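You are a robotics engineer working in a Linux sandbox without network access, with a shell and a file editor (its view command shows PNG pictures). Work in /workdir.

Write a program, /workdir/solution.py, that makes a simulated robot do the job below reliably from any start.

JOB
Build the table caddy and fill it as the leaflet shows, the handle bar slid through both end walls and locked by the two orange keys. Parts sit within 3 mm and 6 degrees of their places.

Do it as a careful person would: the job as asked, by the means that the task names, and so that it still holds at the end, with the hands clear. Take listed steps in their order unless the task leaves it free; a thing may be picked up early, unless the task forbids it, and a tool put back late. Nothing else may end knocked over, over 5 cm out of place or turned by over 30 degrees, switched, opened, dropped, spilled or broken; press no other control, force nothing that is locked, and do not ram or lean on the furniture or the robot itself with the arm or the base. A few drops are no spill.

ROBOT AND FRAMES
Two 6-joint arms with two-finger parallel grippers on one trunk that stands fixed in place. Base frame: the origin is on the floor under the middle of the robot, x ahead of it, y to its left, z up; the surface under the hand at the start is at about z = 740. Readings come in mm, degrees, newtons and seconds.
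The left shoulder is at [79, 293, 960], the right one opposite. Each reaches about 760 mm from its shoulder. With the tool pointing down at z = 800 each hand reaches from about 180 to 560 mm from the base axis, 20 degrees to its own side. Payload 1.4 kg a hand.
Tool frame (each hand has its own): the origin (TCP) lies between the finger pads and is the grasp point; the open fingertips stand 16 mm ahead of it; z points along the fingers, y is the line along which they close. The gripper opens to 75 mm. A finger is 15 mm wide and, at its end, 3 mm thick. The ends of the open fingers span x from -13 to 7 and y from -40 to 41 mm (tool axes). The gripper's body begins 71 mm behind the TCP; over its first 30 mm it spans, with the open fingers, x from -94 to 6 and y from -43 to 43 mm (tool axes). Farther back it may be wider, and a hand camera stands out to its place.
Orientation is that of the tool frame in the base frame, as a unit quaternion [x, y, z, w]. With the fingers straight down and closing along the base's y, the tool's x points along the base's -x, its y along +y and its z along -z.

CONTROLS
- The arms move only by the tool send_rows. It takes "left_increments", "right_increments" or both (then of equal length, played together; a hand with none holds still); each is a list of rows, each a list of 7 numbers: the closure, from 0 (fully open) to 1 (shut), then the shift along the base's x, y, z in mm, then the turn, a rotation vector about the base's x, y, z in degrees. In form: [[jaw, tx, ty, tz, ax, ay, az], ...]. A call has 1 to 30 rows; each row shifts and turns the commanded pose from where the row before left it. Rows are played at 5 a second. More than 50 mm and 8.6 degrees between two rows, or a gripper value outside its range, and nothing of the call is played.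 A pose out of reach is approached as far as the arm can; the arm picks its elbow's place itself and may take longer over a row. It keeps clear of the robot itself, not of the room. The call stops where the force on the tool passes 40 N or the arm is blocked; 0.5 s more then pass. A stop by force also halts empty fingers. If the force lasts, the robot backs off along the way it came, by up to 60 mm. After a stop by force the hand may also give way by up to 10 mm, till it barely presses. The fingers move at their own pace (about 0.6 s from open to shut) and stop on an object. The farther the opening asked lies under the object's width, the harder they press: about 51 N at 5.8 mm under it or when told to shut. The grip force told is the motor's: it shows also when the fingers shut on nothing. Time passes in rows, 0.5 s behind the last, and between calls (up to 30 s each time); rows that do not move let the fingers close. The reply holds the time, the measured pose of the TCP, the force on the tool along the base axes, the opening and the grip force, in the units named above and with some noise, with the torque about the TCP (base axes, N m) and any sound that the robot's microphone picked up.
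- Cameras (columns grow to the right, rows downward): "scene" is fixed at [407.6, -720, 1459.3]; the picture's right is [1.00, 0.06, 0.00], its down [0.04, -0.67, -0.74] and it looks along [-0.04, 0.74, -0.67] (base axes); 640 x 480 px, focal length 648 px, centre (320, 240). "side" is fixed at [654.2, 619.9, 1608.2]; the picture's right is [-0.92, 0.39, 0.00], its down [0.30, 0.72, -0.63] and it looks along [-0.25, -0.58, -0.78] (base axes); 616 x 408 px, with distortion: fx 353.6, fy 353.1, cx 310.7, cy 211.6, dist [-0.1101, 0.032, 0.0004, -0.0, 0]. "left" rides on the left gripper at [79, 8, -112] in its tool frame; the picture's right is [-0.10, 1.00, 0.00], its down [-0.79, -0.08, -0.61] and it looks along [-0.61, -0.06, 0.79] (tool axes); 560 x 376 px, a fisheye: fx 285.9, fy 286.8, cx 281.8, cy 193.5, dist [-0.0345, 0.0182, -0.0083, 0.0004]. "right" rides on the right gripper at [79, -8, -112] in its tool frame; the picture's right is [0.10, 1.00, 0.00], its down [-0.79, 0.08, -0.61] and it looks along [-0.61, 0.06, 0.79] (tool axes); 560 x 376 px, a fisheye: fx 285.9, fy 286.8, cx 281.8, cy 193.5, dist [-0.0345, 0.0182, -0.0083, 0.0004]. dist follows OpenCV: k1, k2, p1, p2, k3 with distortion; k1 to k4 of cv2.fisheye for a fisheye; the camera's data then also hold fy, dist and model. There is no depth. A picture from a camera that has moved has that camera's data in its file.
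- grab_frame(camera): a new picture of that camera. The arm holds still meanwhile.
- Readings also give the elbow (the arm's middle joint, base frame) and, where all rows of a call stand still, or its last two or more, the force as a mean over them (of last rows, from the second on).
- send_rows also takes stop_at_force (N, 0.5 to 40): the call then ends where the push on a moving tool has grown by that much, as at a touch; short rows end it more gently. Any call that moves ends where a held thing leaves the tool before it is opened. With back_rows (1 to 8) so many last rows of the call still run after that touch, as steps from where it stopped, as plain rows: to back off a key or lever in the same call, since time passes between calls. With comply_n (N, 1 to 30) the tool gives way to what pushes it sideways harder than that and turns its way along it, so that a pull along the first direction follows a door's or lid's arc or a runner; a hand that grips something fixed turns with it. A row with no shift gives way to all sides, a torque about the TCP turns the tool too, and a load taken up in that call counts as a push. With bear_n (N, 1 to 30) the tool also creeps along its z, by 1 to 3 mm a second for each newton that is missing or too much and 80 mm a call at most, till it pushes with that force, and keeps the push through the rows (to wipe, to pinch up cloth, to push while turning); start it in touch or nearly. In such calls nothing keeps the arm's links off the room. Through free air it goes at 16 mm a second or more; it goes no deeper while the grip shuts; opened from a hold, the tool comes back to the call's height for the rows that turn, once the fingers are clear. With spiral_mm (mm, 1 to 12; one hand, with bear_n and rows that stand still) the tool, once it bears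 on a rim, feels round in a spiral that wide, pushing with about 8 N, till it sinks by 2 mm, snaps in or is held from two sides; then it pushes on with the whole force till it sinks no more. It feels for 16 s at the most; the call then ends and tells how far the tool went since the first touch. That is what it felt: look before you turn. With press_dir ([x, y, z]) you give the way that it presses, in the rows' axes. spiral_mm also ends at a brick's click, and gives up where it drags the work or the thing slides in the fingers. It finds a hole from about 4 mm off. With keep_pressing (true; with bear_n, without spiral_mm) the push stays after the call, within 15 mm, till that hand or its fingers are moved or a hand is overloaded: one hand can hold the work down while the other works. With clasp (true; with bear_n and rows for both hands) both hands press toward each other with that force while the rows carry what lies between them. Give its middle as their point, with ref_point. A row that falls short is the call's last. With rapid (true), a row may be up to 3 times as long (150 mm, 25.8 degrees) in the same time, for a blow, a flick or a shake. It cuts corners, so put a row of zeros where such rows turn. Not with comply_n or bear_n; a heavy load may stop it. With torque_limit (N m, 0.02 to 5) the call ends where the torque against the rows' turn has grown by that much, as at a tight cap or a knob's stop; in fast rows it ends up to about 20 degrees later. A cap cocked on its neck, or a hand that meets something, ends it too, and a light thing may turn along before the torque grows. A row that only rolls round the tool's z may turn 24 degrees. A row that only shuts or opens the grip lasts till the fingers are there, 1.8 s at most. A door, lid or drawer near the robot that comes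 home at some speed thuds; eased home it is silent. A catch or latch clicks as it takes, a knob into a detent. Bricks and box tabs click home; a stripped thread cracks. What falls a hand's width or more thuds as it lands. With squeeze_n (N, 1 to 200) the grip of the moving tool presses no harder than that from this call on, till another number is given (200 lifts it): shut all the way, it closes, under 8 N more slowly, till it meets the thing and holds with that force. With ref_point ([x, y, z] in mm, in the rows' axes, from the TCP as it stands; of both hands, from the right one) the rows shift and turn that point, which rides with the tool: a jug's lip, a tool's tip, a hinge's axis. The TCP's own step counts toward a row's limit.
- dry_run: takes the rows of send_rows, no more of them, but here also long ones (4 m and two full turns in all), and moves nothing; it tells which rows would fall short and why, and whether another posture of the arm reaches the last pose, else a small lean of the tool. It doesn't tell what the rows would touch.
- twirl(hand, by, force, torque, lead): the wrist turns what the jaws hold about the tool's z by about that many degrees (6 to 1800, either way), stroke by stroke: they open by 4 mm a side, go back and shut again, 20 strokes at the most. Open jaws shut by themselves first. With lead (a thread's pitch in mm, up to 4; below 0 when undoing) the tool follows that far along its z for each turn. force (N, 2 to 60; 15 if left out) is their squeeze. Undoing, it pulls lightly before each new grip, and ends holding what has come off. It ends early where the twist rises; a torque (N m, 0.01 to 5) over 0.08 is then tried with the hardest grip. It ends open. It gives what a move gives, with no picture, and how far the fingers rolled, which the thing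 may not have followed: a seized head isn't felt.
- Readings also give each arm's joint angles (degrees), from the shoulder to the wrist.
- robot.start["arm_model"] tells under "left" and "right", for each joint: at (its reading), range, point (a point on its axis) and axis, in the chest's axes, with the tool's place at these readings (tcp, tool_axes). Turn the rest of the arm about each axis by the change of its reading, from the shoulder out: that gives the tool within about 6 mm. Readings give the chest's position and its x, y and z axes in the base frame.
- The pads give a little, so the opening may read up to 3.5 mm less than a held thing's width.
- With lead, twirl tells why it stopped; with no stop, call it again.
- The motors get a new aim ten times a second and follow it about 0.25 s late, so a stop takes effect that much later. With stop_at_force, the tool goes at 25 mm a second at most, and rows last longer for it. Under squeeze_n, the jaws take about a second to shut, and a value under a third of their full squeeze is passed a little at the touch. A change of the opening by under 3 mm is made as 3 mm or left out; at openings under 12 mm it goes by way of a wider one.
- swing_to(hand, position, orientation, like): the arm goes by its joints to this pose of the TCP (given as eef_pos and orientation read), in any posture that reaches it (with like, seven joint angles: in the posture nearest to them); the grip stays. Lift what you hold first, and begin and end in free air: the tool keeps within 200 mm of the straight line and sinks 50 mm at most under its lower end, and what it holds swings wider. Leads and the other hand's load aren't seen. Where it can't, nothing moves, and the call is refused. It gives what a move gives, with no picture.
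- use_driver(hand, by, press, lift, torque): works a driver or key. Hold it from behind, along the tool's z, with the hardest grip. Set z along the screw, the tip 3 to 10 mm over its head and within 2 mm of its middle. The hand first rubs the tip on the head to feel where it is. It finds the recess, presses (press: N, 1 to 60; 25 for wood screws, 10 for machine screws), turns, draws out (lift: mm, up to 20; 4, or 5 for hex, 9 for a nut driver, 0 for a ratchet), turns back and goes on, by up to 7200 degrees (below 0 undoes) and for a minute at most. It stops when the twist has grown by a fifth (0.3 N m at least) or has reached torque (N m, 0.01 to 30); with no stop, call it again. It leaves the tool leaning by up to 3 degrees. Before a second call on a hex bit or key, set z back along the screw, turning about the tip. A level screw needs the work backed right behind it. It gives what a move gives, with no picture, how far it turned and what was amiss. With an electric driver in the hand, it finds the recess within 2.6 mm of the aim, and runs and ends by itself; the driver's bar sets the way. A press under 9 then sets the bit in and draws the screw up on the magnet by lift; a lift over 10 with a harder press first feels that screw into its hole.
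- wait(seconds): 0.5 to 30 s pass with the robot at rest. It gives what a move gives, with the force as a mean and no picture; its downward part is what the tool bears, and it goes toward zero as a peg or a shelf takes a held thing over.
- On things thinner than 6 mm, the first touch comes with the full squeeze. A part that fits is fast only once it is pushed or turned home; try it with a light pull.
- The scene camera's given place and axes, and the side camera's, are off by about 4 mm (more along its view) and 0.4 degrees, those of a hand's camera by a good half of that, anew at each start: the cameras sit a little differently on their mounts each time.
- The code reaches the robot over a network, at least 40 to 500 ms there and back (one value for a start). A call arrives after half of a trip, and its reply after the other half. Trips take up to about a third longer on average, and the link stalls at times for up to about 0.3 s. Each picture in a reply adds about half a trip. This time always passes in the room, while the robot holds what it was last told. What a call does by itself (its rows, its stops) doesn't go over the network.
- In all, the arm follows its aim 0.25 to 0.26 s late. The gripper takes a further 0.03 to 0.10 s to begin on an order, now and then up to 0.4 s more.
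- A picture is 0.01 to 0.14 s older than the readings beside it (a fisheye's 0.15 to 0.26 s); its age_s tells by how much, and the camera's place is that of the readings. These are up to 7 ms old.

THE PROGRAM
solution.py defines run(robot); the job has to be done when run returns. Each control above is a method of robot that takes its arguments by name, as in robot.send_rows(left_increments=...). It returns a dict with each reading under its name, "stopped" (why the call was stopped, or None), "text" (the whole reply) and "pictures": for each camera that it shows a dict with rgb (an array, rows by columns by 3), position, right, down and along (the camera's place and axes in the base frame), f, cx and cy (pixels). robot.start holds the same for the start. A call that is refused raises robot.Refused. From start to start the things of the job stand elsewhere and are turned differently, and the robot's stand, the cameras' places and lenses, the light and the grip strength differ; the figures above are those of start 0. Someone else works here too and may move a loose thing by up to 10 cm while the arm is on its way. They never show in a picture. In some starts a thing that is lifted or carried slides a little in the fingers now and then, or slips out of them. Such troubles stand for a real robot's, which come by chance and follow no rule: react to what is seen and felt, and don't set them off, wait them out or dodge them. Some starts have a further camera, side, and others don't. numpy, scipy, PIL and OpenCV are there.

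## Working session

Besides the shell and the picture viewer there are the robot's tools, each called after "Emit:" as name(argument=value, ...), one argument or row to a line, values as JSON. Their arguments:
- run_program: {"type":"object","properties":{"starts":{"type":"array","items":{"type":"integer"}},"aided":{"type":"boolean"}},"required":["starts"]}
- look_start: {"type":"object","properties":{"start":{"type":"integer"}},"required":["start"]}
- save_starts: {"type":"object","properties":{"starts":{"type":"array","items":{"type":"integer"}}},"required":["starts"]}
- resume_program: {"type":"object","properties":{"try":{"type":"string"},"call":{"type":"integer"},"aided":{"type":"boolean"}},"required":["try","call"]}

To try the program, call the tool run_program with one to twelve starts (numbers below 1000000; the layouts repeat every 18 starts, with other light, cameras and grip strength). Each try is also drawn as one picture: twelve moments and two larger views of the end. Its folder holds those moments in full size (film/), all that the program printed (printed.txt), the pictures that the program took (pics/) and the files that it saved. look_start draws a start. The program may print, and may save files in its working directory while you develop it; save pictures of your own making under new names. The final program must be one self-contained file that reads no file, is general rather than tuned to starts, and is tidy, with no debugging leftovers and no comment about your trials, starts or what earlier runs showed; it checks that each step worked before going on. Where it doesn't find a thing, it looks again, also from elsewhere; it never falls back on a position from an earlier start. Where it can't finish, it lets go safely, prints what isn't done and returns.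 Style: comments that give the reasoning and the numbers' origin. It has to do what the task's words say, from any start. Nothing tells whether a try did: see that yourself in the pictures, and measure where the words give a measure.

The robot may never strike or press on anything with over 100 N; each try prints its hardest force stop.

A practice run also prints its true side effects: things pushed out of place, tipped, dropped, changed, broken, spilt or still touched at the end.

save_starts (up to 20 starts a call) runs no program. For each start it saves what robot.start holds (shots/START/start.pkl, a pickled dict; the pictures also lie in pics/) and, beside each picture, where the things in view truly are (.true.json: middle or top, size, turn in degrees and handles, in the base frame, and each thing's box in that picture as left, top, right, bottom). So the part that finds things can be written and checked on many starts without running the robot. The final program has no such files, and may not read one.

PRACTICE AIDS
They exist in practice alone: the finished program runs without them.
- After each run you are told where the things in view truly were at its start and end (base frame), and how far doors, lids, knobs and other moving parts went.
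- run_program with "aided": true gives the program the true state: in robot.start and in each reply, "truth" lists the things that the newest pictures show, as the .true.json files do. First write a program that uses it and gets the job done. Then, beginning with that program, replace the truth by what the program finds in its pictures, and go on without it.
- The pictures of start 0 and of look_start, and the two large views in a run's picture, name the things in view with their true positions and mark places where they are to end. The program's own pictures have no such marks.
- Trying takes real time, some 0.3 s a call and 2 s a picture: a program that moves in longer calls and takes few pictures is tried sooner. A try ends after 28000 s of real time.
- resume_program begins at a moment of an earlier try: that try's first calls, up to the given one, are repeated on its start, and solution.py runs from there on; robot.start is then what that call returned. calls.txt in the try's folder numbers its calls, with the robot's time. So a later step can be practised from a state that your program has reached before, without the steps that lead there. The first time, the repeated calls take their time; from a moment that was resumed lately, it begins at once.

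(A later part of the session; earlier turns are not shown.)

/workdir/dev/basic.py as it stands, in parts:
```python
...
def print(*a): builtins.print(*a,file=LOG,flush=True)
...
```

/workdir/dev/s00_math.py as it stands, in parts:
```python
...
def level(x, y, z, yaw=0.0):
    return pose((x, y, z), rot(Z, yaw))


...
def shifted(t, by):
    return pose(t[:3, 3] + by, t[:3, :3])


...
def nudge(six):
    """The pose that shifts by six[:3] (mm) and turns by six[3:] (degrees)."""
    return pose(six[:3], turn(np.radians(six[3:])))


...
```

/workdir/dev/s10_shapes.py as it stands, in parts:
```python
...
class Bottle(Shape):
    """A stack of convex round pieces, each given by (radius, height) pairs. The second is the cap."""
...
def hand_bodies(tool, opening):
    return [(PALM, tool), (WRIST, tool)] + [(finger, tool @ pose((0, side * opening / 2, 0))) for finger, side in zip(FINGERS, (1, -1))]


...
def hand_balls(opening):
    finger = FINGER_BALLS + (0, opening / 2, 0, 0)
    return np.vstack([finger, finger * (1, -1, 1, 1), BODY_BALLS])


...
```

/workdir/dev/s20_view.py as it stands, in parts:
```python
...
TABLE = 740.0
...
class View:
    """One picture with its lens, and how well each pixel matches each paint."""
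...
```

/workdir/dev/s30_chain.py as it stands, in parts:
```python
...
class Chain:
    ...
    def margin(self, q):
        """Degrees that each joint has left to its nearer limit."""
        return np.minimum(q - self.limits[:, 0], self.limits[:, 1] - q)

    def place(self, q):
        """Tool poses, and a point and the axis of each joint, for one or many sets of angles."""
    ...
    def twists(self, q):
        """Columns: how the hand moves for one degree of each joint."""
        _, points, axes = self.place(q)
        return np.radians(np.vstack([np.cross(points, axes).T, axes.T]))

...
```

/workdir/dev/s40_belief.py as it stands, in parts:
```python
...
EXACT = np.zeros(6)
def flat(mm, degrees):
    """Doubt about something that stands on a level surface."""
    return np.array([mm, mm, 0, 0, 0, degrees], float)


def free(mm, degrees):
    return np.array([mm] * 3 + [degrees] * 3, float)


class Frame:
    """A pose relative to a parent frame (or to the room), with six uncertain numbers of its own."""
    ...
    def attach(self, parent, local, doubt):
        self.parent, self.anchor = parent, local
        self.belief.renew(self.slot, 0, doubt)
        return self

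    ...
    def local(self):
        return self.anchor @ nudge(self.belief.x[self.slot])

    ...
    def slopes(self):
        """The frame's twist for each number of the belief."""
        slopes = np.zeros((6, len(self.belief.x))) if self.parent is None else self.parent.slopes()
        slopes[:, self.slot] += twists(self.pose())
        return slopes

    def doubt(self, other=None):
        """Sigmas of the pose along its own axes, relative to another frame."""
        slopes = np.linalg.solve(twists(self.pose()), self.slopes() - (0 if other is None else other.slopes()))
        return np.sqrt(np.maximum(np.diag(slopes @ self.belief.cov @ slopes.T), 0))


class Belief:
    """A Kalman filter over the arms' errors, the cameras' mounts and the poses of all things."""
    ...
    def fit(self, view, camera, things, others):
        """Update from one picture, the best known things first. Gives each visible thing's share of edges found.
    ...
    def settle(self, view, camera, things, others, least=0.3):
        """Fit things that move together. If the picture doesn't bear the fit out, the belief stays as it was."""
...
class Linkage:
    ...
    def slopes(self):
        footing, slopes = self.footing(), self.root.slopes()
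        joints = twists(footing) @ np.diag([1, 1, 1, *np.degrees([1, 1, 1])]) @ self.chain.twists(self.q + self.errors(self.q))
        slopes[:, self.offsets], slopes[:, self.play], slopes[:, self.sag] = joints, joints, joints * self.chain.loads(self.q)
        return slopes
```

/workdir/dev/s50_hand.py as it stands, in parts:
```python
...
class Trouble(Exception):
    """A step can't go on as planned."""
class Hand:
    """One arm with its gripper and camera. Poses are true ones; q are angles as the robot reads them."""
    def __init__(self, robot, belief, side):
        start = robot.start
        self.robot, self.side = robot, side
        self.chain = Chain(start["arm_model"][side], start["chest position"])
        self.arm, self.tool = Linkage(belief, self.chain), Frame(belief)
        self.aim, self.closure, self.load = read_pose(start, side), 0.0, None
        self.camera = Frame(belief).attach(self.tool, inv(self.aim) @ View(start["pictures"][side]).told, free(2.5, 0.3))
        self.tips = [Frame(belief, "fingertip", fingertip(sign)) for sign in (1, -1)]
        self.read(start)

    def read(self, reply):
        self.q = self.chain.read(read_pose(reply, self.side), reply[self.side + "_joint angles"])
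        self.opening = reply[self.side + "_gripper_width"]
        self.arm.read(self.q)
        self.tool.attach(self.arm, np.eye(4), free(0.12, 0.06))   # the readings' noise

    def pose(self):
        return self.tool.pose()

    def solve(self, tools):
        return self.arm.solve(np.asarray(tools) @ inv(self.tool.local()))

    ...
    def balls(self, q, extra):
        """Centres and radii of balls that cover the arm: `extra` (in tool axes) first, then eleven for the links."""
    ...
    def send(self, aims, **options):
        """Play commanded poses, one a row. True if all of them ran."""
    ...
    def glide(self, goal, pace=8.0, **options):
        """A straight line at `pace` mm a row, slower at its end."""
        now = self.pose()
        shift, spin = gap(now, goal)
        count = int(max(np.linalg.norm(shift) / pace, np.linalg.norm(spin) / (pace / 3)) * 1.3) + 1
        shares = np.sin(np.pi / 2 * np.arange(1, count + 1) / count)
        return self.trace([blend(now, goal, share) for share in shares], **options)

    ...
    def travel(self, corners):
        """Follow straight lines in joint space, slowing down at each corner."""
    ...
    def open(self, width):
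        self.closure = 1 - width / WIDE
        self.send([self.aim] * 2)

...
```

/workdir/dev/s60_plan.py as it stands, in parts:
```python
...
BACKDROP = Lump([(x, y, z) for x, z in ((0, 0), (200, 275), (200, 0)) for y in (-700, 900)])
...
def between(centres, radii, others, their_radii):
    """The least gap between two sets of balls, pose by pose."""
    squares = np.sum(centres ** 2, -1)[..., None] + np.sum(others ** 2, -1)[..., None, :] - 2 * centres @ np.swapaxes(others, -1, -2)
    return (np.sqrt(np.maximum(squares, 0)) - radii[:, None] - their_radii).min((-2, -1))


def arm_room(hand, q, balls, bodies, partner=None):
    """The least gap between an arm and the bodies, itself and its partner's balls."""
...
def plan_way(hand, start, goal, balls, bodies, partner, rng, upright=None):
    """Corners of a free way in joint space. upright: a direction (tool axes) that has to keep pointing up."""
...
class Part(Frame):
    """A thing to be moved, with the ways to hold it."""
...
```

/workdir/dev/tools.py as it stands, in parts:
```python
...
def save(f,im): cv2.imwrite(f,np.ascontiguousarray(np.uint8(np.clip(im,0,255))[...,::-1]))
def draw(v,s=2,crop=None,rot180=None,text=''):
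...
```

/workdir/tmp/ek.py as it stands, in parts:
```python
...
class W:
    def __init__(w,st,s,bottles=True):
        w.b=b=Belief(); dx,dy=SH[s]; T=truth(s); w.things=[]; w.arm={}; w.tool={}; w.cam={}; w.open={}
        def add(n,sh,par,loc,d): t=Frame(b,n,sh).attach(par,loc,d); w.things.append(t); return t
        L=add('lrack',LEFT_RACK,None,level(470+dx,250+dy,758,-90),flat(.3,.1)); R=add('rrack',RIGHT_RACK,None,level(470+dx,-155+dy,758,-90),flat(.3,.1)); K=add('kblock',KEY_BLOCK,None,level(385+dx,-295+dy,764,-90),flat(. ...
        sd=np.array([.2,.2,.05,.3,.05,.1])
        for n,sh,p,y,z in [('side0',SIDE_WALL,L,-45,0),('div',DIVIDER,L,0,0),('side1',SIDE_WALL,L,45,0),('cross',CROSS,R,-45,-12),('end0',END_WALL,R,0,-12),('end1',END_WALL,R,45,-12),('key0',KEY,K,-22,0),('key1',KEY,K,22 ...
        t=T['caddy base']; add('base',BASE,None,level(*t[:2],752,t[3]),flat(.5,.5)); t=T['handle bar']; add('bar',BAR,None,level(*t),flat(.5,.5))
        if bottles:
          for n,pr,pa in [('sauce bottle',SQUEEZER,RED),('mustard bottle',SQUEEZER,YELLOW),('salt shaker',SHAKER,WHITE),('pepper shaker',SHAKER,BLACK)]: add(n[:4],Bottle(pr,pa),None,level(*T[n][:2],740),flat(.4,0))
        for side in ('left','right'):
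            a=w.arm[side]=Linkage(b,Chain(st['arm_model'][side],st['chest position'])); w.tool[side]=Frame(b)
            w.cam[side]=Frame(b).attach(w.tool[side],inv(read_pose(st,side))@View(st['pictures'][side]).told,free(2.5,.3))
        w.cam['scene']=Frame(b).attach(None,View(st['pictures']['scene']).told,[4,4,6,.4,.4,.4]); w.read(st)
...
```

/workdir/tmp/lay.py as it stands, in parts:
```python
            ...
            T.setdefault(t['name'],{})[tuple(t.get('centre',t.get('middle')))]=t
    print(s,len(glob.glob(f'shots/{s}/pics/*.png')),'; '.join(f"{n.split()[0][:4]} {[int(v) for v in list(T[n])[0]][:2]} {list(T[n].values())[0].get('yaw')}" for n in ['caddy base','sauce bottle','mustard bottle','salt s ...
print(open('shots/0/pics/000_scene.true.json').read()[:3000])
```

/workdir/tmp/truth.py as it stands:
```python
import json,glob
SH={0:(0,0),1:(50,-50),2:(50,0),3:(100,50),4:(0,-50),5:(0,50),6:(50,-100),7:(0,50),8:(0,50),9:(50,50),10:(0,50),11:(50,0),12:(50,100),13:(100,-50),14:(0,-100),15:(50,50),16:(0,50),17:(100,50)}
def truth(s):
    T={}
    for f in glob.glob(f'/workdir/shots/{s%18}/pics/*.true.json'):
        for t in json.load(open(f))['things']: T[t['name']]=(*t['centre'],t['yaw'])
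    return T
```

```bash
cd /workdir; cat > dev/s70_shop.py <<'E'
from s60_plan import *
import copy

# ---------------------------------------------------------------- the robot at its table

REST = np.array([10.0, -22, 88, 97, 0, 0])   # drawn back and up, out of the other arm's way
IN_RACK = np.array([0.2, 0.2, 0.05, 0.5, 0.05, 0.1])   # a sheet's play in its slot
IN_HAND = np.array([1.2, 0.3, 1.2, 0.4, 1.2, 0.3])     # between the pads a sheet can only sit off within its plane


def tabbed(belief, name, shape):
    return Part(belief, name, shape, 6, [(0, 21, 0), (-12, 26, 0.3), (12, 26, 0.3)], 42, 22, 9)


def end_wall(belief):
    spots = [(0, 113, 0)] + [(side * x, z, cost) for x, z, cost in ((17, 103, 0.2), (32, 82, 0.6), (48, 58, 1.2)) for side in (1, -1)]
    return Part(belief, "end wall", END_WALL, 6, spots, 48, 24, 26.5)


def bottle(belief, name, profiles, paint):
    """Bottles are held by their caps, which stay above the walls."""
    (radius, low), (_, high) = profiles[1][:2]
    return Part(belief, name, Bottle(profiles, paint), 2 * radius, [(0, (low + high) / 2 + 1.7, 0)], 40, 15, 48, 20)


class Workshop:
    def __init__(self, robot):
        self.robot, self.belief = robot, Belief()
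        belief, self.rng = self.belief, self.belief.rng
        self.hands = [Hand(robot, belief, side) for side in ("left", "right")]
        self.left_rack, self.right_rack = Frame(belief, "left rack", LEFT_RACK), Frame(belief, "right rack", RIGHT_RACK)
        self.key_block, self.cradle = Frame(belief, "key block", KEY_BLOCK), Frame(belief, "cradle", CRADLE)
        self.base = Frame(belief, "base", BASE)
        self.walls = [tabbed(belief, "side wall", SIDE_WALL), tabbed(belief, "tabbed divider", DIVIDER), tabbed(belief, "side wall", SIDE_WALL)]
        self.cross = Part(belief, "cross divider", CROSS, 6, [(side * x, 34, x / 60) for x in (15, 22, 29, 36) for side in (1, -1)], 32, 24, 26.5)
        self.ends = [end_wall(belief), end_wall(belief)]
        self.bottles = [bottle(belief, "salt shaker", SHAKER, WHITE), bottle(belief, "pepper shaker", SHAKER, BLACK),
                        bottle(belief, "sauce bottle", SQUEEZER, RED), bottle(belief, "mustard bottle", SQUEEZER, YELLOW)]
        self.bar = Part(belief, "handle bar", BAR, 16, [(-78, 0.5, 0), (78, 0.5, 0)], 30, 25, 0)
        self.keys = [Part(belief, "key", KEY, 6, [(0, 20, 0)], 28, 26, 17) for _ in range(2)]
        self.things = [self.left_rack, self.right_rack, self.key_block, self.cradle, self.base, *self.walls, self.cross,
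                       *self.ends, *self.bottles, self.bar, *self.keys]

    def partner(self, hand):
        return self.hands[hand is self.hands[0]]

    def bodies(self, but=()):
        return [(thing.shape, thing.pose()) for thing in self.things if thing.known() and thing not in but]

    def obstacles(self, but=(), reach=0.0):
        """The leaflet stands just behind the racks, except where a thing to be reached shows that it doesn't."""
        back = max(self.right_rack.pose()[0, 3] + 82, reach + 35)
        return self.bodies(but) + [(BACKDROP, pose((back, 0, TABLE)))]

    def occluders(self, but):
        return self.bodies(but) + [body for hand in self.hands for body in hand_bodies(hand.pose(), hand.opening)]

    def picture(self, name):
        reply = self.robot.grab_frame(camera=name)
        for hand in self.hands:
            hand.read(reply)
        return View(reply["pictures"][name])

    def look(self, hand):
        """Refine all that this hand's camera sees. Gives each visible thing's support."""
        self.view = self.picture(hand.side)
        return self.belief.fit(self.view, hand.camera, [thing for thing in self.things if thing.known()], self.occluders)

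    def sight_fingertips(self, hand, view):
        for tip, side in zip(hand.tips, (1, -1)):
            tip.attach(hand.tool, pose((0, side * hand.opening / 2, 0)), np.array([0.1, 0.15, 0.1, 0, 0, 0]))
        return self.belief.settle(view, hand.camera, hand.tips, lambda things: [])

    # ------------------------------------------------ planned moves

    def balls_of(self, hand):
        return hand_balls(hand.opening) if hand.load is None else hand.load.balls(inv(hand.load.local()))

    def swept(self, hand, q=None):
        centres, radii = hand.balls(hand.q if q is None else q, self.balls_of(hand))
        return centres.reshape(-1, 3), np.tile(radii, len(centres))

    def go(self, hand, goal):
        """Travel to these angles along a free way; the other arm draws back if it has to."""
        other, load = self.partner(hand), hand.load
        reach = hand.arm.place(np.array([hand.q, goal]))[0][:, 0, 3].max()
        upright = load.local()[:3, 2] if load is not None and load.round else None
        while True:
            resting = np.abs(other.q - REST).max() < 3
            if resting or between(*self.swept(hand, goal), *self.swept(other)) > 25:
                way = plan_way(hand, hand.q, goal, self.balls_of(hand), self.obstacles([load], reach), self.swept(other), self.rng, upright)
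                if way:
                    return hand.travel(way)
            if resting or goal is REST:
                raise Trouble(f"no free way for the {hand.side} hand")
            self.go(other, REST)

    def viewpoints(self, hand, target, bodies, keep_off, count=2500):
        """Random arm poses that are free and have the target in the clear part of the picture, above the fingertips."""
        rng = self.rng
        off, side = np.radians(rng.uniform(8, 34, count)), np.radians(rng.uniform(-22, 22, count))
        spot = hand.camera.local()[:3, 3] + rng.uniform(170, 290, (count, 1)) * np.c_[
            -np.sin(off) * np.cos(side), np.sin(side), np.cos(off) * np.cos(side)]
        azimuth = np.degrees(np.arctan2(*(target - hand.chain.root)[1::-1]))
        tools = hand.chain.place(rng.uniform([azimuth - 30, 0, 90, 10, -65, -105], [azimuth + 30, 0, 90, 115, 65, 105], (count, 6)))[0]
        tools[:, :3, 3] = target - np.einsum("nij,nj->ni", tools[:, :3, :3], spot)
        q = hand.arm.solve(tools)
        q = q[hand.chain.margin(q).min(1) > 6]
        return q[arm_room(hand, q, hand_balls(hand.opening), bodies, keep_off) > 16]

    def insight(self, hand, tool, held, targets, bodies, spot):
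        """What a picture from this tool pose would tell about the held body's pose against the targets, as an inverse covariance."""
        view = copy.copy(hand.lens)
        view.pose = tool @ hand.camera.local()
        edges = view.edges([held] + targets + bodies + hand_bodies(tool, hand.opening), 1 + len(targets))
        rows = np.sum(view.slopes(edges["point"]) * edges["normal"][:, :, None], 1) @ twists(pose(spot))
        return np.linalg.inv(sum(np.linalg.inv(rows[own].T @ rows[own] + 0.02 * np.eye(6)) for own in (edges["body"] == 0, edges["body"] > 0)))

    def watch(self, worker, tools, spot, targets):
        """Bring the other hand's camera to where it best shows the worker's load (with the tool at tools[0]) against the targets.

        It keeps clear of the worker at all these tool poses."""
        hand, load = self.partner(worker), worker.load
        keep_off = self.swept(worker, np.vstack([worker.solve(tools), worker.q]))
        bodies = self.obstacles([load])
        held, seen = (load.shape, tools[0] @ load.local()), [(thing.shape, thing.pose()) for thing in targets]
        rest = self.bodies([load, *targets])
        known = self.insight(worker, tools[0], held, seen, rest, spot) + 0.1 * np.eye(6)
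        rest = rest + hand_bodies(tools[0], worker.opening)
        options = self.viewpoints(hand, spot, bodies, keep_off)
        eyes = (hand.arm.place(options)[0] @ hand.camera.local())[:, :3, 3] - spot
        options = options[np.argsort(np.linalg.norm(eyes, axis=1) + 0.5 * eyes[:, 2] + self.rng.uniform(0, 90, len(eyes)))[:28]]
        if arm_room(hand, hand.q, hand_balls(hand.opening), bodies, keep_off)[0] > 10:
            options = np.vstack([options, hand.q])
        weights = np.array([1, 1, 0.5, 0.3, 0.3, 0.5])
        costs = [np.sqrt(weights @ np.diag(np.linalg.inv(known + self.insight(hand, hand.arm.place(q)[0], held, seen, rest, spot))))
                 * (1 if np.array_equal(q, hand.q) else 1.2 + np.abs(q - hand.q).max() / 600) for q in options]
        for q in options[np.argsort(costs)[:6]]:
            if np.array_equal(q, hand.q):
                return
            way = plan_way(hand, hand.q, q, hand_balls(hand.opening), bodies, self.swept(worker), self.rng)
            if way:
                return hand.travel(way)
        self.go(hand, REST)
E
python - <<'E'
import re
f='/workdir/dev/s50_hand.py'; s=open(f).read()
s=s.replace('''        self.camera = Frame(belief).attach(self.tool, inv(self.aim) @ View(start["pictures"][side]).told, free(2.5, 0.3))''','''        self.lens = View(start["pictures"][side])
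        self.camera = Frame(belief).attach(self.tool, inv(self.aim) @ self.lens.told, free(2.5, 0.3))''')
open(f,'w').write(s)
E
cat > dev/harness.py <<'E'
"""dev only: logging, overlays, checkpoints, truth-based start"""
import sys,os,re,time,pickle,traceback
sys.path[:0]=['/workdir/dev','/workdir/tmp']
from s70_shop import *
import tools as TL
from truth import SH,truth
np.set_printoptions(precision=2,suppress=True,linewidth=200)
class G: n=0; t=0; pic=0; last=None; t0=time.time(); log=None; truth=None
def log(*a):
    if G.log is None: G.log=open('log.txt','a')
    print('[%d %.0fs]'%(G.n,G.t),*a,file=G.log,flush=True)
class Proxy:
    def __init__(s,r): s.r=r; s.start=r.start; s.Refused=r.Refused
    def __getattr__(s,k):
        f=getattr(s.r,k)
        def g(**kw):
            rep=f(**kw); G.n+=1; G.t=rep.get('t',G.t); G.last=rep
            if rep.get('truth'): G.truth=rep['truth']
            if rep.get('stopped'): log('STOPPED',rep['stopped'])
            for key in rep:
                if 'reach' in key or 'sound' in key or 'hear' in key: log(key,rep[key])
            return rep
        return g
def start_no(): return int(re.search(r'start(\d+)',os.getcwd()).group(1))
def snap(v,text=''):
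    os.makedirs('ov',exist_ok=True); TL.save('ov/%03d.png'%G.n,TL.draw(v,2,text='%d %s'%(G.n,text)))
def short(sup): return ' '.join('%s:%d'%(t.name.replace(' ','')[:6],100*u) for t,u in sup.items())
_look=Workshop.look
def look(self,hand,*a,**k):
    sup=_look(self,hand,*a,**k); log('  look',hand.side[0],short(sup)); snap(self.view,hand.side); return sup
Workshop.look=look
def checkpoint(shop,name=''):
    r=shop.robot; shop.robot=None
    for h in shop.hands: h.robot=None
    os.makedirs('ck',exist_ok=True); pickle.dump((shop,G.n),open('ck/%d.pk'%G.n,'wb')); log('CHECKPOINT',G.n,name)
    shop.robot=r
    for h in shop.hands: h.robot=r
def restore(robot,f):
    shop,G.n=pickle.load(open(f,'rb')); shop.robot=robot
    for h in shop.hands: h.robot=robot
    return shop
def truth_init(w,s):
    dx,dy=SH[s%18]; T=truth(s)
    w.left_rack.attach(None,level(470+dx,250+dy,758,-90),flat(2,.5)); w.right_rack.attach(None,level(470+dx,-155+dy,758,-90),flat(2,.5)); w.key_block.attach(None,level(385+dx,-295+dy,764,-90),flat(2,.5))
    for p,y in zip(w.walls,(-45,0,45)): p.attach(w.left_rack,level(0,y,0),IN_RACK)
    for p,y in zip([w.cross]+w.ends,(-45,0,45)): p.attach(w.right_rack,level(0,y,-12),IN_RACK)
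    for p,y in zip(w.keys,(-22,22)): p.attach(w.key_block,level(0,y,0),IN_RACK)
    t=T['caddy base']; w.base.attach(None,level(*t[:2],752,t[3]),flat(2,1)); t=T['handle bar']; w.bar.attach(None,level(*t),flat(2,1)); w.cradle.attach(None,level(*t),EXACT)
    for p in w.bottles: p.attach(None,level(*T[p.name][:2],740),flat(2,0))
E
cat > solution.py <<'E'
import sys; sys.path.insert(0,'/workdir/dev')
from harness import *
L=[(15,0,75,85,0,10),(-5,-10,90,100,0,0),(-30,5,72,83,0,-20)]
R=[(0,0,75,85,0,0),(15,-10,90,100,0,10),(35,5,72,83,0,20)]
def run(robot):
    robot=Proxy(robot); w=Workshop(robot); truth_init(w,start_no())
    try:
        for h,P in zip(w.hands,(L,R)):
            for q in P:
                w.go(h,np.array(q,float)); w.look(h); m0=h.camera.local()
                log('tips',short(w.sight_fingertips(h,w.view)),*gap(m0,h.camera.local()),h.camera.doubt(h.tool)); snap(w.view)
        log(list(G.last.keys()))
        checkpoint(w,'survey')
        # fine positioning test
        h=w.hands[0]; goal=pose((350,100,860),DOWN); w.go(h,h.solve(goal)); log('go err',*gap(h.pose(),goal))
        for k in range(10):
            goal=goal@nudge(w.rng.normal(0,1,6)*[1,1,1,.5,.5,.5])
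            for i in range(3):
                h.glide(goal); log(k,i,'err',*gap(h.pose(),goal),'q',h.solve(goal)-h.q)
            p=h.pose(); h.read(robot.wait(seconds=2)); log('   creep',*gap(p,h.pose()))
    except Exception: log(traceback.format_exc())
    log('real %.0f s'%(time.time()-G.t0))
E
```

```text
(no output)
```

Emit:
run_program(
  starts=[4],
)

```text
start 4: the program ran to its end; ended at 4 s after 2 calls; force stops 0; side effects: none; picture: runs/010_start4/film.png
truly, at the start (base frame, mm): caddy base middle [339.0, 6.0, 746.0], turned 180.0 degrees; side wall middle [425.0, 200.0, 778.0], turned -90.0 degrees; side wall middle [515.0, 200.0, 778.0], turned -90.0 degrees; tabbed divider middle [470.0, 200.0, 778.0], turned -90.0 degrees; cross divider middle [425.0, -205.0, 770.0], turned -90.0 degrees; end wall middle [470.0, -205.0, 815.0], turned -90.0 degrees; end wall middle [515.0, -205.0, 815.0], turned -90.0 degrees; handle bar middle [325.0, -180.0, 758.0], turned -90.0 degrees; orange key middle [363.0, -345.0, 770.0], turned -90.0 degrees; orange key middle [407.0, -345.0, 770.0], turned -90.0 degrees; salt shaker middle [255.0, 154.0, 780.0], turned 157.0 degrees; pepper shaker middle [354.0, 388.0, 780.0], turned 112.0 degrees; sauce bottle middle [256.0, 274.0, 791.0], turned 112.0 degrees; mustard bottle middle [429.0, 376.0, 791.0], turned -60.0 degrees; leaflet middle [723.0, 84.0, 873.0], turned -96.0 degrees
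truly, at the end (base frame, mm): caddy base middle [339.0, 6.0, 746.0], turned 180.0 degrees; side wall middle [425.0, 200.0, 778.0], turned -90.0 degrees; side wall middle [515.0, 200.0, 778.0], turned -90.0 degrees; tabbed divider middle [470.0, 200.0, 778.0], turned -90.0 degrees; cross divider middle [425.0, -205.0, 770.0], turned -90.0 degrees; end wall middle [470.0, -205.0, 815.0], turned -90.0 degrees; end wall middle [515.0, -205.0, 815.0], turned -90.0 degrees; handle bar middle [325.0, -180.0, 758.0], turned -90.0 degrees; orange key middle [363.0, -345.0, 770.0], turned -90.0 degrees; orange key middle [407.0, -345.0, 770.0], turned -90.0 degrees; salt shaker middle [255.0, 154.0, 780.0], turned 157.0 degrees; pepper shaker middle [354.0, 388.0, 780.0], turned 112.0 degrees; sauce bottle middle [256.0, 274.0, 791.0], turned 112.0 degrees; mustard bottle middle [429.0, 376.0, 791.0], turned -60.0 degrees
```

```bash
cd /workdir; cat runs/010_start4/log.txt
```

```text
[2 4s] Traceback (most recent call last):
  File "solution.py", line 10, in run
    w.go(h,np.array(q,float)); w.look(h); m0=h.camera.local()
                               ~~~~~~^^^
  File "/workdir/dev/harness.py", line 30, in look
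    sup=_look(self,hand,*a,**k); log('  look',hand.side[0],short(sup)); snap(self.view,hand.side); return sup
  File "/workdir/dev/s70_shop.py", line 66, in look
    self.view = self.picture(hand.side)
                ~~~~~~~~~~~~^^^^^^^^^^^
  File "/workdir/dev/s70_shop.py", line 61, in picture
    hand.read(reply)
    ~~~~~~~~~^^^^^^^
  File "/workdir/dev/s50_hand.py", line 29, in read
    self.q = self.chain.read(read_pose(reply, self.side), reply[self.side + "_joint angles"])
                             ~~~~~~~~~^^^^^^^^^^^^^^^^^^
  File "/workdir/dev/s30_chain.py", line 91, in read_pose
    return pose(reply[side + "_eef_pos"], Rotation.from_quat(reply[side + "_orientation"]).as_matrix())
                ~~~~~^^^^^^^^^^^^^^^^^^^
KeyError: 'left_eef_pos'

[2 4s] real 3 s
```

```bash
cd /workdir; python - <<'E'
f='/workdir/dev/s70_shop.py'; s=open(f).read()
s=s.replace('''        reply = self.robot.grab_frame(camera=name)
        for hand in self.hands:
            hand.read(reply)
        return View(reply["pictures"][name])''','''        reply = self.robot.wait(seconds=0.5)   # the joints creep for a moment, and the picture is older than the readings
        for hand in self.hands:
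            hand.read(reply)
        return View(self.robot.grab_frame(camera=name)["pictures"][name])''')
open(f,'w').write(s)
E
```

```text
(no output)
```

Emit:
run_program(
  starts=[4],
)

```text
start 4: the program ran to its end; ended at 107 s after 59 calls; force stops 0; side effects: none; picture: runs/011_start4/film.png
truly, at the start (base frame, mm): caddy base middle [339.0, 6.0, 746.0], turned 180.0 degrees; side wall middle [425.0, 200.0, 778.0], turned -90.0 degrees; side wall middle [515.0, 200.0, 778.0], turned -90.0 degrees; tabbed divider middle [470.0, 200.0, 778.0], turned -90.0 degrees; cross divider middle [425.0, -205.0, 770.0], turned -90.0 degrees; end wall middle [470.0, -205.0, 815.0], turned -90.0 degrees; end wall middle [515.0, -205.0, 815.0], turned -90.0 degrees; handle bar middle [325.0, -180.0, 758.0], turned -90.0 degrees; orange key middle [363.0, -345.0, 770.0], turned -90.0 degrees; orange key middle [407.0, -345.0, 770.0], turned -90.0 degrees; salt shaker middle [255.0, 154.0, 780.0], turned 157.0 degrees; pepper shaker middle [354.0, 388.0, 780.0], turned 112.0 degrees; sauce bottle middle [256.0, 274.0, 791.0], turned 112.0 degrees; mustard bottle middle [429.0, 376.0, 791.0], turned -60.0 degrees; leaflet middle [723.0, 84.0, 873.0], turned -96.0 degrees
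truly, at the end (base frame, mm): caddy base middle [339.0, 6.0, 746.0], turned 180.0 degrees; side wall middle [425.0, 200.0, 778.0], turned -90.0 degrees; side wall middle [515.0, 200.0, 778.0], turned -90.0 degrees; tabbed divider middle [470.0, 200.0, 778.0], turned -90.0 degrees; cross divider middle [425.0, -205.0, 770.0], turned -90.0 degrees; end wall middle [470.0, -205.0, 815.0], turned -90.0 degrees; end wall middle [515.0, -205.0, 815.0], turned -90.0 degrees; handle bar middle [325.0, -180.0, 758.0], turned -90.0 degrees; orange key middle [363.0, -345.0, 770.0], turned -90.0 degrees; orange key middle [407.0, -345.0, 770.0], turned -90.0 degrees; salt shaker middle [255.0, 154.0, 780.0], turned 157.0 degrees; pepper shaker middle [354.0, 388.0, 780.0], turned 112.0 degrees; sauce bottle middle [256.0, 274.0, 791.0], turned 112.0 degrees; mustard bottle middle [429.0, 376.0, 791.0], turned -60.0 degrees; leaflet middle [723.0, 84.0, 873.0], turned -96.0 degrees
```

```bash
cd /workdir; cat runs/011_start4/log.txt
```

```text
[3 5s]   look l leftra:94 rightr:100 sidewa:63 tabbed:90 sidewa:61 endwal:75 base:80 endwal:100 mustar:53 pepper:100
[3 5s] tips finger:100 finger:78 [-1.79 -1.33  2.19] [-0.08 -0.03 -0.04] [0.68 0.69 0.54 0.25 0.25 0.15]
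[6 10s]   look l leftra:96 rightr:98 keyblo:100 base:62 sidewa:65 tabbed:94 sidewa:58 crossd:87 endwal:83 endwal:76 pepper:39 handle:60 key:50 key:68 saltsh:71 sauceb:62
[6 10s] tips finger:57 finger:78 [ 0.01 -0.16  0.24] [-0.08 -0.01  0.  ] [0.62 0.6  0.39 0.22 0.23 0.11]
[9 16s]   look l leftra:100 rightr:97 keyblo:95 base:76 sidewa:72 tabbed:92 sidewa:61 crossd:89 endwal:78 endwal:75 pepper:58 mustar:51 handle:73 key:43 key:67
[9 16s] tips finger:100 finger:100 [ 0.15 -0.13  0.12] [-0.05 -0.08  0.  ] [0.51 0.5  0.31 0.19 0.19 0.09]
[12 21s]   look r leftra:94 rightr:98 keyblo:61 base:66 sidewa:76 tabbed:87 sidewa:57 crossd:87 endwal:57 endwal:91 handle:81 key:100
[12 21s] tips finger:97 finger:100 [ 0.13 -0.64 -2.81] [ 0.13 -0.14  0.06] [0.67 0.69 0.54 0.25 0.24 0.14]
[15 26s]   look r leftra:98 rightr:100 keyblo:56 base:56 sidewa:78 tabbed:63 sidewa:72 crossd:88 endwal:58 endwal:95 saltsh:81 pepper:94 sauceb:72 mustar:78 handle:91 key:92
[15 26s] tips finger:90 finger:95 [0.   0.28 0.06] [ 0.08 -0.01  0.06] [0.59 0.59 0.38 0.21 0.21 0.11]
[18 32s]   look r leftra:97 rightr:100 keyblo:97 base:63 sidewa:74 tabbed:75 sidewa:53 crossd:88 endwal:58 endwal:74 saltsh:83 pepper:93 sauceb:67 mustar:57 handle:100 key:89
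[18 32s] tips finger:95 finger:97 [-0.11 -0.14  0.01] [-0.04  0.04 -0.04] [0.52 0.51 0.32 0.19 0.18 0.09]
[18 32s] ['stopped', 'text', 'taken', 'pictures']
[18 32s] CHECKPOINT 18 survey
[19 36s] go err [ 0.11 -0.59  1.35] [-0.08 -0.05 -0.14]
[20 37s] 0 0 err [-0.41 -0.31 -0.18] [ 0.16 -0.15 -0.13] q [-0.18 -0.06  0.11 -0.07 -0.21 -0.04]
[21 38s] 0 1 err [ 1.47 -0.61  0.6 ] [-0.05 -0.28  0.06] q [-0.    0.02 -0.23 -0.04 -0.11 -0.07]
[22 40s] 0 2 err [-1.76  0.74 -1.  ] [-0.01  0.42  0.11] q [ 0.07  0.01  0.31  0.06  0.24 -0.04]
[23 43s]    creep [ 0.3  -0.1   0.19] [-0.02 -0.03  0.  ]
[24 44s] 1 0 err [ 1.12 -0.16  0.51] [-0.14  0.23  0.09] q [ 0.18  0.28 -0.51  0.37  0.24  0.09]
[25 46s] 1 1 err [-0.66 -0.7  -0.39] [ 0.06  0.16 -0.14] q [-0.14  0.15 -0.11  0.15  0.04  0.  ]
[26 47s] 1 2 err [ 1.48  0.69 -0.85] [ 0.05 -0.38  0.15] q [ 0.11 -0.04  0.21 -0.45 -0.24 -0.04]
[27 50s]    creep [ 0.19 -0.1   0.  ] [-0.05 -0.02  0.01]
[28 51s] 2 0 err [-0.51 -1.4   0.13] [-0.13 -0.24  0.13] q [-0.21 -0.21  0.25 -0.29 -0.01 -0.35]
[29 53s] 2 1 err [ 1.09 -0.57  0.54] [-0.35 -0.13  0.21] q [ 0.14 -0.07 -0.05 -0.16  0.23 -0.08]
[30 54s] 2 2 err [ 0.44 -0.35 -0.4 ] [ 0.23  0.02 -0.25] q [-0.12  0.28 -0.33  0.21 -0.19  0.13]
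[31 57s]    creep [ 0.2  -0.19  0.19] [-0.02 -0.07 -0.01]
[32 58s] 3 0 err [ 0.87  0.25 -1.52] [-0.29  0.22  0.26] q [ 0.28  0.26  0.01 -0.21  0.36  0.03]
[33 60s] 3 1 err [-0.22  0.51  0.53] [ 0.16 -0.18 -0.05] q [-0.06 -0.2   0.15  0.   -0.23 -0.02]
[34 61s] 3 2 err [ 1.19 -1.18  1.  ] [-0.15 -0.11 -0.02] q [-0.03  0.1  -0.42  0.17  0.07 -0.01]
[35 64s]    creep [0.08 0.01 0.11] [-0.02 -0.03  0.  ]
[36 66s] 4 0 err [ 1.86 -1.4   0.95] [-0.04 -0.19 -0.04] q [-0.07  0.23 -0.63  0.23 -0.07 -0.02]
[37 67s] 4 1 err [ 1.35 -0.31 -0.09] [ 0.04 -0.09  0.07] q [ 0.04  0.22 -0.33  0.08 -0.08 -0.03]
[38 68s] 4 2 err [-2.1  -0.19 -0.18] [-0.05  0.16 -0.08] q [-0.14 -0.22  0.42 -0.06  0.13 -0.06]
[39 71s]    creep [0.21 0.08 0.1 ] [0.   0.   0.06]
[40 72s] 5 0 err [2.   0.54 0.98] [ 0.05 -0.2   0.13] q [ 0.18  0.07 -0.38  0.18 -0.15  0.05]
[41 74s] 5 1 err [-0.18 -0.9  -0.21] [-0.05 -0.    0.15] q [-0.1   0.05 -0.02 -0.03  0.04 -0.24]
[42 75s] 5 2 err [ 0.61 -0.62  0.38] [-0.08 -0.03  0.2 ] q [ 0.01  0.07 -0.2   0.09  0.05 -0.19]
[43 78s]    creep [-0.09  0.    0.  ] [-0.    0.02  0.05]
[44 80s] 6 0 err [-0.94  0.14 -0.4 ] [ 0.42  0.05 -0.36] q [-0.24  0.11 -0.06  0.24 -0.34  0.12]
[45 81s] 6 1 err [-0.18 -0.49 -0.32] [-0.28  0.14  0.03] q [ 0.06  0.03  0.07 -0.1   0.31  0.04]
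[46 83s] 6 2 err [ 0.88 -0.98  1.59] [-0.12 -0.31 -0.06] q [-0.09 -0.16 -0.2   0.05 -0.06 -0.03]
[47 85s]    creep [ 0.68 -0.5   0.37] [-0.18 -0.04 -0.03]
[48 87s] 7 0 err [ 2.04 -1.2   0.87] [ 0.15 -0.24  0.17] q [-0.09  0.27 -0.67  0.29 -0.26 -0.26]
[49 88s] 7 1 err [-0.23 -0.49 -0.26] [ 0.01  0.05 -0.2 ] q [-0.09  0.09 -0.06  0.04  0.02  0.11]
[50 90s] 7 2 err [-0.26 -0.09  0.23] [-0.22 -0.04  0.04] q [ 0.04 -0.18  0.22 -0.17  0.17  0.01]
[51 92s]    creep [ 0.19 -0.09  0.09] [-0.02 -0.03  0.  ]
[52 94s] 8 0 err [ 1.68 -0.6   1.29] [-0.32 -0.09  0.12] q [ 0.17  0.03 -0.37  0.11  0.22  0.05]
[53 95s] 8 1 err [-1.26 -0.64 -0.35] [-0.02  0.12 -0.1 ] q [-0.16 -0.03  0.15 -0.01  0.08 -0.06]
[54 97s] 8 2 err [ 2.65 -0.46  1.05] [ 0.09 -0.55  0.03] q [-0.    0.03 -0.41 -0.03 -0.37 -0.04]
[55 100s]    creep [ 0.   -0.01  0.01] [-0.03  0.01  0.01]
[56 101s] 9 0 err [-1.25 -0.41 -0.42] [-0.13  0.23 -0.13] q [-0.06 -0.01  0.16 -0.    0.24  0.07]
[57 102s] 9 1 err [ 3.43 -0.48  2.14] [-0.27 -0.49  0.17] q [ 0.22 -0.05 -0.54  0.04 -0.03  0.05]
[58 104s] 9 2 err [-1.76  0.29 -1.13] [ 0.25  0.11 -0.2 ] q [-0.19 -0.03  0.35 -0.07 -0.15  0.02]
[59 107s]    creep [ 0.19  0.   -0.  ] [-0.01 -0.02  0.01]
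[59 107s] real 60 s
```

```bash
cd /workdir; cat > solution.py <<'E'
import sys; sys.path.insert(0,'/workdir/dev')
from harness import *
def run(robot):
    robot=Proxy(robot); w=Workshop(robot); truth_init(w,start_no())
    try:
        h=w.hands[0]; goal=pose((350,100,860),DOWN); q0=h.solve(goal); w.go(h,q0); P=lambda Q: list(h.chain.place(np.array(Q))[0])
        log('ramp: aim, q')
        for a in np.r_[0:1.3:.2, 1.1:-1:-.1, -.8:.6:.1]:
            h.send(P([q0+a])); log('%.2f'%a,h.q-q0)
        for name,amp in [('1row 2->0.4 x16',np.linspace(2,.4,16)*(-1)**np.arange(16)),('2row 1.6->0.4 x12',np.repeat(np.linspace(1.6,.4,12)*(-1)**np.arange(12),2))]:
            for k in range(6):
                q1=q0+w.rng.normal(0,.4,6); h.send(P([q1+a*STICTION for a in amp]+[q1])); log(name,h.q-q1,gap(h.chain.place(q1)[0],h.chain.place(h.q)[0])[0])
    except Exception: log(traceback.format_exc())
    log('real %.0f s'%(time.time()-G.t0))
E
```

```text
(no output)
```

Emit:
run_program(
  starts=[4],
)

```text
start 4: the program ran to its end; ended at 107 s after 55 calls; force stops 0; side effects: none; picture: runs/012_start4/film.png
truly, at the start (base frame, mm): caddy base middle [339.0, 6.0, 746.0], turned 180.0 degrees; side wall middle [425.0, 200.0, 778.0], turned -90.0 degrees; side wall middle [515.0, 200.0, 778.0], turned -90.0 degrees; tabbed divider middle [470.0, 200.0, 778.0], turned -90.0 degrees; cross divider middle [425.0, -205.0, 770.0], turned -90.0 degrees; end wall middle [470.0, -205.0, 815.0], turned -90.0 degrees; end wall middle [515.0, -205.0, 815.0], turned -90.0 degrees; handle bar middle [325.0, -180.0, 758.0], turned -90.0 degrees; orange key middle [363.0, -345.0, 770.0], turned -90.0 degrees; orange key middle [407.0, -345.0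, 770.0], turned -90.0 degrees; salt shaker middle [255.0, 154.0, 780.0], turned 157.0 degrees; pepper shaker middle [354.0, 388.0, 780.0], turned 112.0 degrees; sauce bottle middle [256.0, 274.0, 791.0], turned 112.0 degrees; mustard bottle middle [429.0, 376.0, 791.0], turned -60.0 degrees; leaflet middle [723.0, 84.0, 873.0], turned -96.0 degrees
truly, at the end (base frame, mm): caddy base middle [339.0, 6.0, 746.0], turned 180.0 degrees; side wall middle [425.0, 200.0, 778.0], turned -90.0 degrees; side wall middle [515.0, 200.0, 778.0], turned -90.0 degrees; tabbed divider middle [470.0, 200.0, 778.0], turned -90.0 degrees; cross divider middle [425.0, -205.0, 770.0], turned -90.0 degrees; end wall middle [470.0, -205.0, 815.0], turned -90.0 degrees; end wall middle [515.0, -205.0, 815.0], turned -90.0 degrees; handle bar middle [325.0, -180.0, 758.0], turned -90.0 degrees; orange key middle [363.0, -345.0, 770.0], turned -90.0 degrees; orange key middle [407.0, -345.0, 770.0], turned -90.0 degrees; salt shaker middle [255.0, 154.0, 780.0], turned 157.0 degrees; pepper shaker middle [354.0, 388.0, 780.0], turned 112.0 degrees; sauce bottle middle [256.0, 274.0, 791.0], turned 112.0 degrees; mustard bottle middle [429.0, 376.0, 791.0], turned -60.0 degrees; leaflet middle [723.0, 84.0, 873.0], turned -96.0 degrees
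```

```bash
cd /workdir; cat runs/012_start4/log.txt | cut -d']' -f2-
```

```text
 ramp: aim, q
 0.00 [ 0.01  0.17  0.09 -0.33 -0.1   0.12]
 0.20 [ 0.11  0.17  0.4  -0.33 -0.1   0.22]
 0.40 [ 0.46  0.2   0.7  -0.22  0.19  0.22]
 0.60 [ 0.72  0.23  0.87 -0.09  0.38  0.24]
 0.80 [0.8  0.42 0.99 0.19 0.51 0.43]
 1.00 [0.74 0.83 1.04 0.65 0.59 0.56]
 1.20 [1.09 1.17 0.97 1.03 0.81 0.53]
 1.10 [1.09 1.18 0.95 1.03 0.93 0.74]
 1.00 [0.91 1.14 0.88 1.02 0.91 0.71]
 0.90 [0.77 0.94 1.24 0.89 0.82 0.59]
 0.80 [0.84 1.   0.93 1.01 0.82 0.62]
 0.70 [0.79 0.92 0.85 1.01 0.85 0.6 ]
 0.60 [0.67 0.78 0.82 0.83 0.79 0.59]
 0.50 [0.6  0.48 0.82 0.83 0.81 0.61]
 0.40 [0.54 0.51 0.3  0.86 0.78 0.63]
 0.30 [0.17 0.27 0.57 0.51 0.52 0.62]
 0.20 [0.19 0.21 0.43 0.38 0.52 0.63]
 0.10 [0.19 0.19 0.33 0.39 0.53 0.52]
 -0.00 [-0.06  0.02  0.2   0.27  0.28  0.3 ]
 -0.10 [-0.    0.08  0.1   0.27  0.2   0.32]
 -0.20 [-0.09 -0.03  0.08 -0.1   0.2   0.23]
 -0.30 [-0.09  0.   -0.16 -0.09  0.19  0.23]
 -0.40 [-0.32 -0.21 -0.16 -0.15 -0.14 -0.04]
 -0.50 [-0.35 -0.37 -0.16 -0.31 -0.15 -0.16]
 -0.60 [-0.38 -0.35 -0.42 -0.4  -0.1  -0.17]
 -0.70 [-0.51 -0.5  -0.43 -0.43 -0.43 -0.13]
 -0.80 [-0.58 -0.59 -0.56 -0.5  -0.4  -0.2 ]
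 -0.90 [-0.48 -0.61 -0.66 -0.49 -0.38 -0.21]
 -0.80 [-0.5  -0.8  -0.38 -0.83 -0.39 -0.28]
 -0.70 [-0.45 -0.7  -0.52 -0.84 -0.37 -0.2 ]
 -0.60 [-0.4  -0.82 -0.31 -0.83 -0.36 -0.29]
 -0.50 [-0.37 -0.7  -0.36 -0.77 -0.32 -0.21]
 -0.40 [-0.26 -0.71 -0.21 -0.81 -0.31 -0.17]
 -0.30 [-0.17 -0.27 -0.41 -0.52 -0.32 -0.18]
 -0.20 [-0.19 -0.33 -0.08 -0.55 -0.3  -0.19]
 -0.10 [-0.21 -0.27 -0.11 -0.49 -0.31 -0.2 ]
 -0.00 [-0.12 -0.14 -0.05 -0.28 -0.26 -0.21]
 0.10 [-0.11 -0.15  0.2  -0.18 -0.27 -0.2 ]
 0.20 [ 0.07 -0.12  0.5  -0.21 -0.08 -0.18]
 0.30 [ 0.25 -0.04  0.64 -0.12  0.1  -0.14]
 0.40 [ 0.25 -0.09  0.81 -0.11  0.08 -0.14]
 0.50 [0.39 0.42 0.56 0.18 0.19 0.03]
 1row 2->0.4 x16 [-0.05 -0.04  0.14 -0.08 -0.02 -0.  ] [-0.48  0.02 -0.29]
 1row 2->0.4 x16 [ 0.06 -0.13 -0.02  0.04  0.17 -0.08] [ 0.09 -0.27  0.9 ]
 1row 2->0.4 x16 [-0.07 -0.1   0.18 -0.11  0.11 -0.01] [-0.76 -0.43 -0.1 ]
 1row 2->0.4 x16 [-0.11 -0.07  0.16  0.09 -0.07  0.11] [-1.29  0.26 -0.11]
 1row 2->0.4 x16 [-0.03 -0.24  0.72 -0.22  0.07 -0.18] [-2.6   0.94 -1.19]
 1row 2->0.4 x16 [-0.01 -0.11  0.27 -0.14  0.08 -0.05] [-0.85  0.12 -0.4 ]
 2row 1.6->0.4 x12 [ 0.07 -0.01 -0.08 -0.11  0.02  0.08] [ 0.99 -0.08  0.26]
 2row 1.6->0.4 x12 [ 0.06 -0.06  0.07 -0.12  0.12  0.12] [ 0.19 -0.    0.08]
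 2row 1.6->0.4 x12 [-0.05  0.04  0.16 -0.15 -0.05  0.01] [-0.43  0.05 -0.91]
 2row 1.6->0.4 x12 [-0.1  -0.03  0.4  -0.09  0.06  0.18] [-2.03  0.44 -1.23]
 2row 1.6->0.4 x12 [ 0.11  0.07  0.01 -0.18  0.11  0.1 ] [ 0.73  0.08 -0.51]
 2row 1.6->0.4 x12 [ 0.13  0.04  0.21 -0.08  0.13  0.11] [-0.54  0.91 -0.98]
 real 55 s
```

```bash
cd /workdir; cat > solution.py <<'E'
import sys; sys.path.insert(0,'/workdir/dev')
from harness import *
def run(robot):
    robot=Proxy(robot); w=Workshop(robot); truth_init(w,start_no())
    try:
        h=w.hands[0]; goal=pose((350,100,860),DOWN); q0=h.solve(goal); w.go(h,q0); a0=h.aim
        def rep(n): log(n,h.aim[:3,3]-a0[:3,3],np.array(G.last['left_eef_pos'])-a0[:3,3],h.q-h.chain.solve(h.aim),G.last['left_contact_force'])
        log(G.last['text'])
        for i in range(4): h.send([h.aim]); rep('zero')
        for i in range(8): h.send([shifted(h.aim,.01*X)]); rep('tiny')
        for i in range(14): h.send([shifted(h.aim,.4*X)]); rep('x.4')
        for i in range(3): h.send([h.aim]*10); rep('zero10')
        for i in range(8): h.send([shifted(h.aim,-.1*X*k) for k in range(1,11)]); rep('x-.1*10')
        for i in range(10): h.send([shifted(h.aim,-.5*Z)]); rep('z-.5')
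    except Exception: log(traceback.format_exc())
    log('real %.0f s'%(time.time()-G.t0))
E
```

```text
(no output)
```

Emit:
run_program(
  starts=[4],
)

```text
start 4: the program ran to its end; ended at 70 s after 48 calls; force stops 0; side effects: none; picture: runs/013_start4/film.png
truly, at the start (base frame, mm): caddy base middle [339.0, 6.0, 746.0], turned 180.0 degrees; side wall middle [425.0, 200.0, 778.0], turned -90.0 degrees; side wall middle [515.0, 200.0, 778.0], turned -90.0 degrees; tabbed divider middle [470.0, 200.0, 778.0], turned -90.0 degrees; cross divider middle [425.0, -205.0, 770.0], turned -90.0 degrees; end wall middle [470.0, -205.0, 815.0], turned -90.0 degrees; end wall middle [515.0, -205.0, 815.0], turned -90.0 degrees; handle bar middle [325.0, -180.0, 758.0], turned -90.0 degrees; orange key middle [363.0, -345.0, 770.0], turned -90.0 degrees; orange key middle [407.0, -345.0, 770.0], turned -90.0 degrees; salt shaker middle [255.0, 154.0, 780.0], turned 157.0 degrees; pepper shaker middle [354.0, 388.0, 780.0], turned 112.0 degrees; sauce bottle middle [256.0, 274.0, 791.0], turned 112.0 degrees; mustard bottle middle [429.0, 376.0, 791.0], turned -60.0 degrees; leaflet middle [723.0, 84.0, 873.0], turned -96.0 degrees
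truly, at the end (base frame, mm): caddy base middle [339.0, 6.0, 746.0], turned 180.0 degrees; side wall middle [425.0, 200.0, 778.0], turned -90.0 degrees; side wall middle [515.0, 200.0, 778.0], turned -90.0 degrees; tabbed divider middle [470.0, 200.0, 778.0], turned -90.0 degrees; cross divider middle [425.0, -205.0, 770.0], turned -90.0 degrees; end wall middle [470.0, -205.0, 815.0], turned -90.0 degrees; end wall middle [515.0, -205.0, 815.0], turned -90.0 degrees; handle bar middle [325.0, -180.0, 758.0], turned -90.0 degrees; orange key middle [363.0, -345.0, 770.0], turned -90.0 degrees; orange key middle [407.0, -345.0, 770.0], turned -90.0 degrees; salt shaker middle [255.0, 154.0, 780.0], turned 157.0 degrees; pepper shaker middle [354.0, 388.0, 780.0], turned 112.0 degrees; sauce bottle middle [256.0, 274.0, 791.0], turned 112.0 degrees; mustard bottle middle [429.0, 376.0, 791.0], turned -60.0 degrees; leaflet middle [723.0, 84.0, 873.0], turned -96.0 degrees
```

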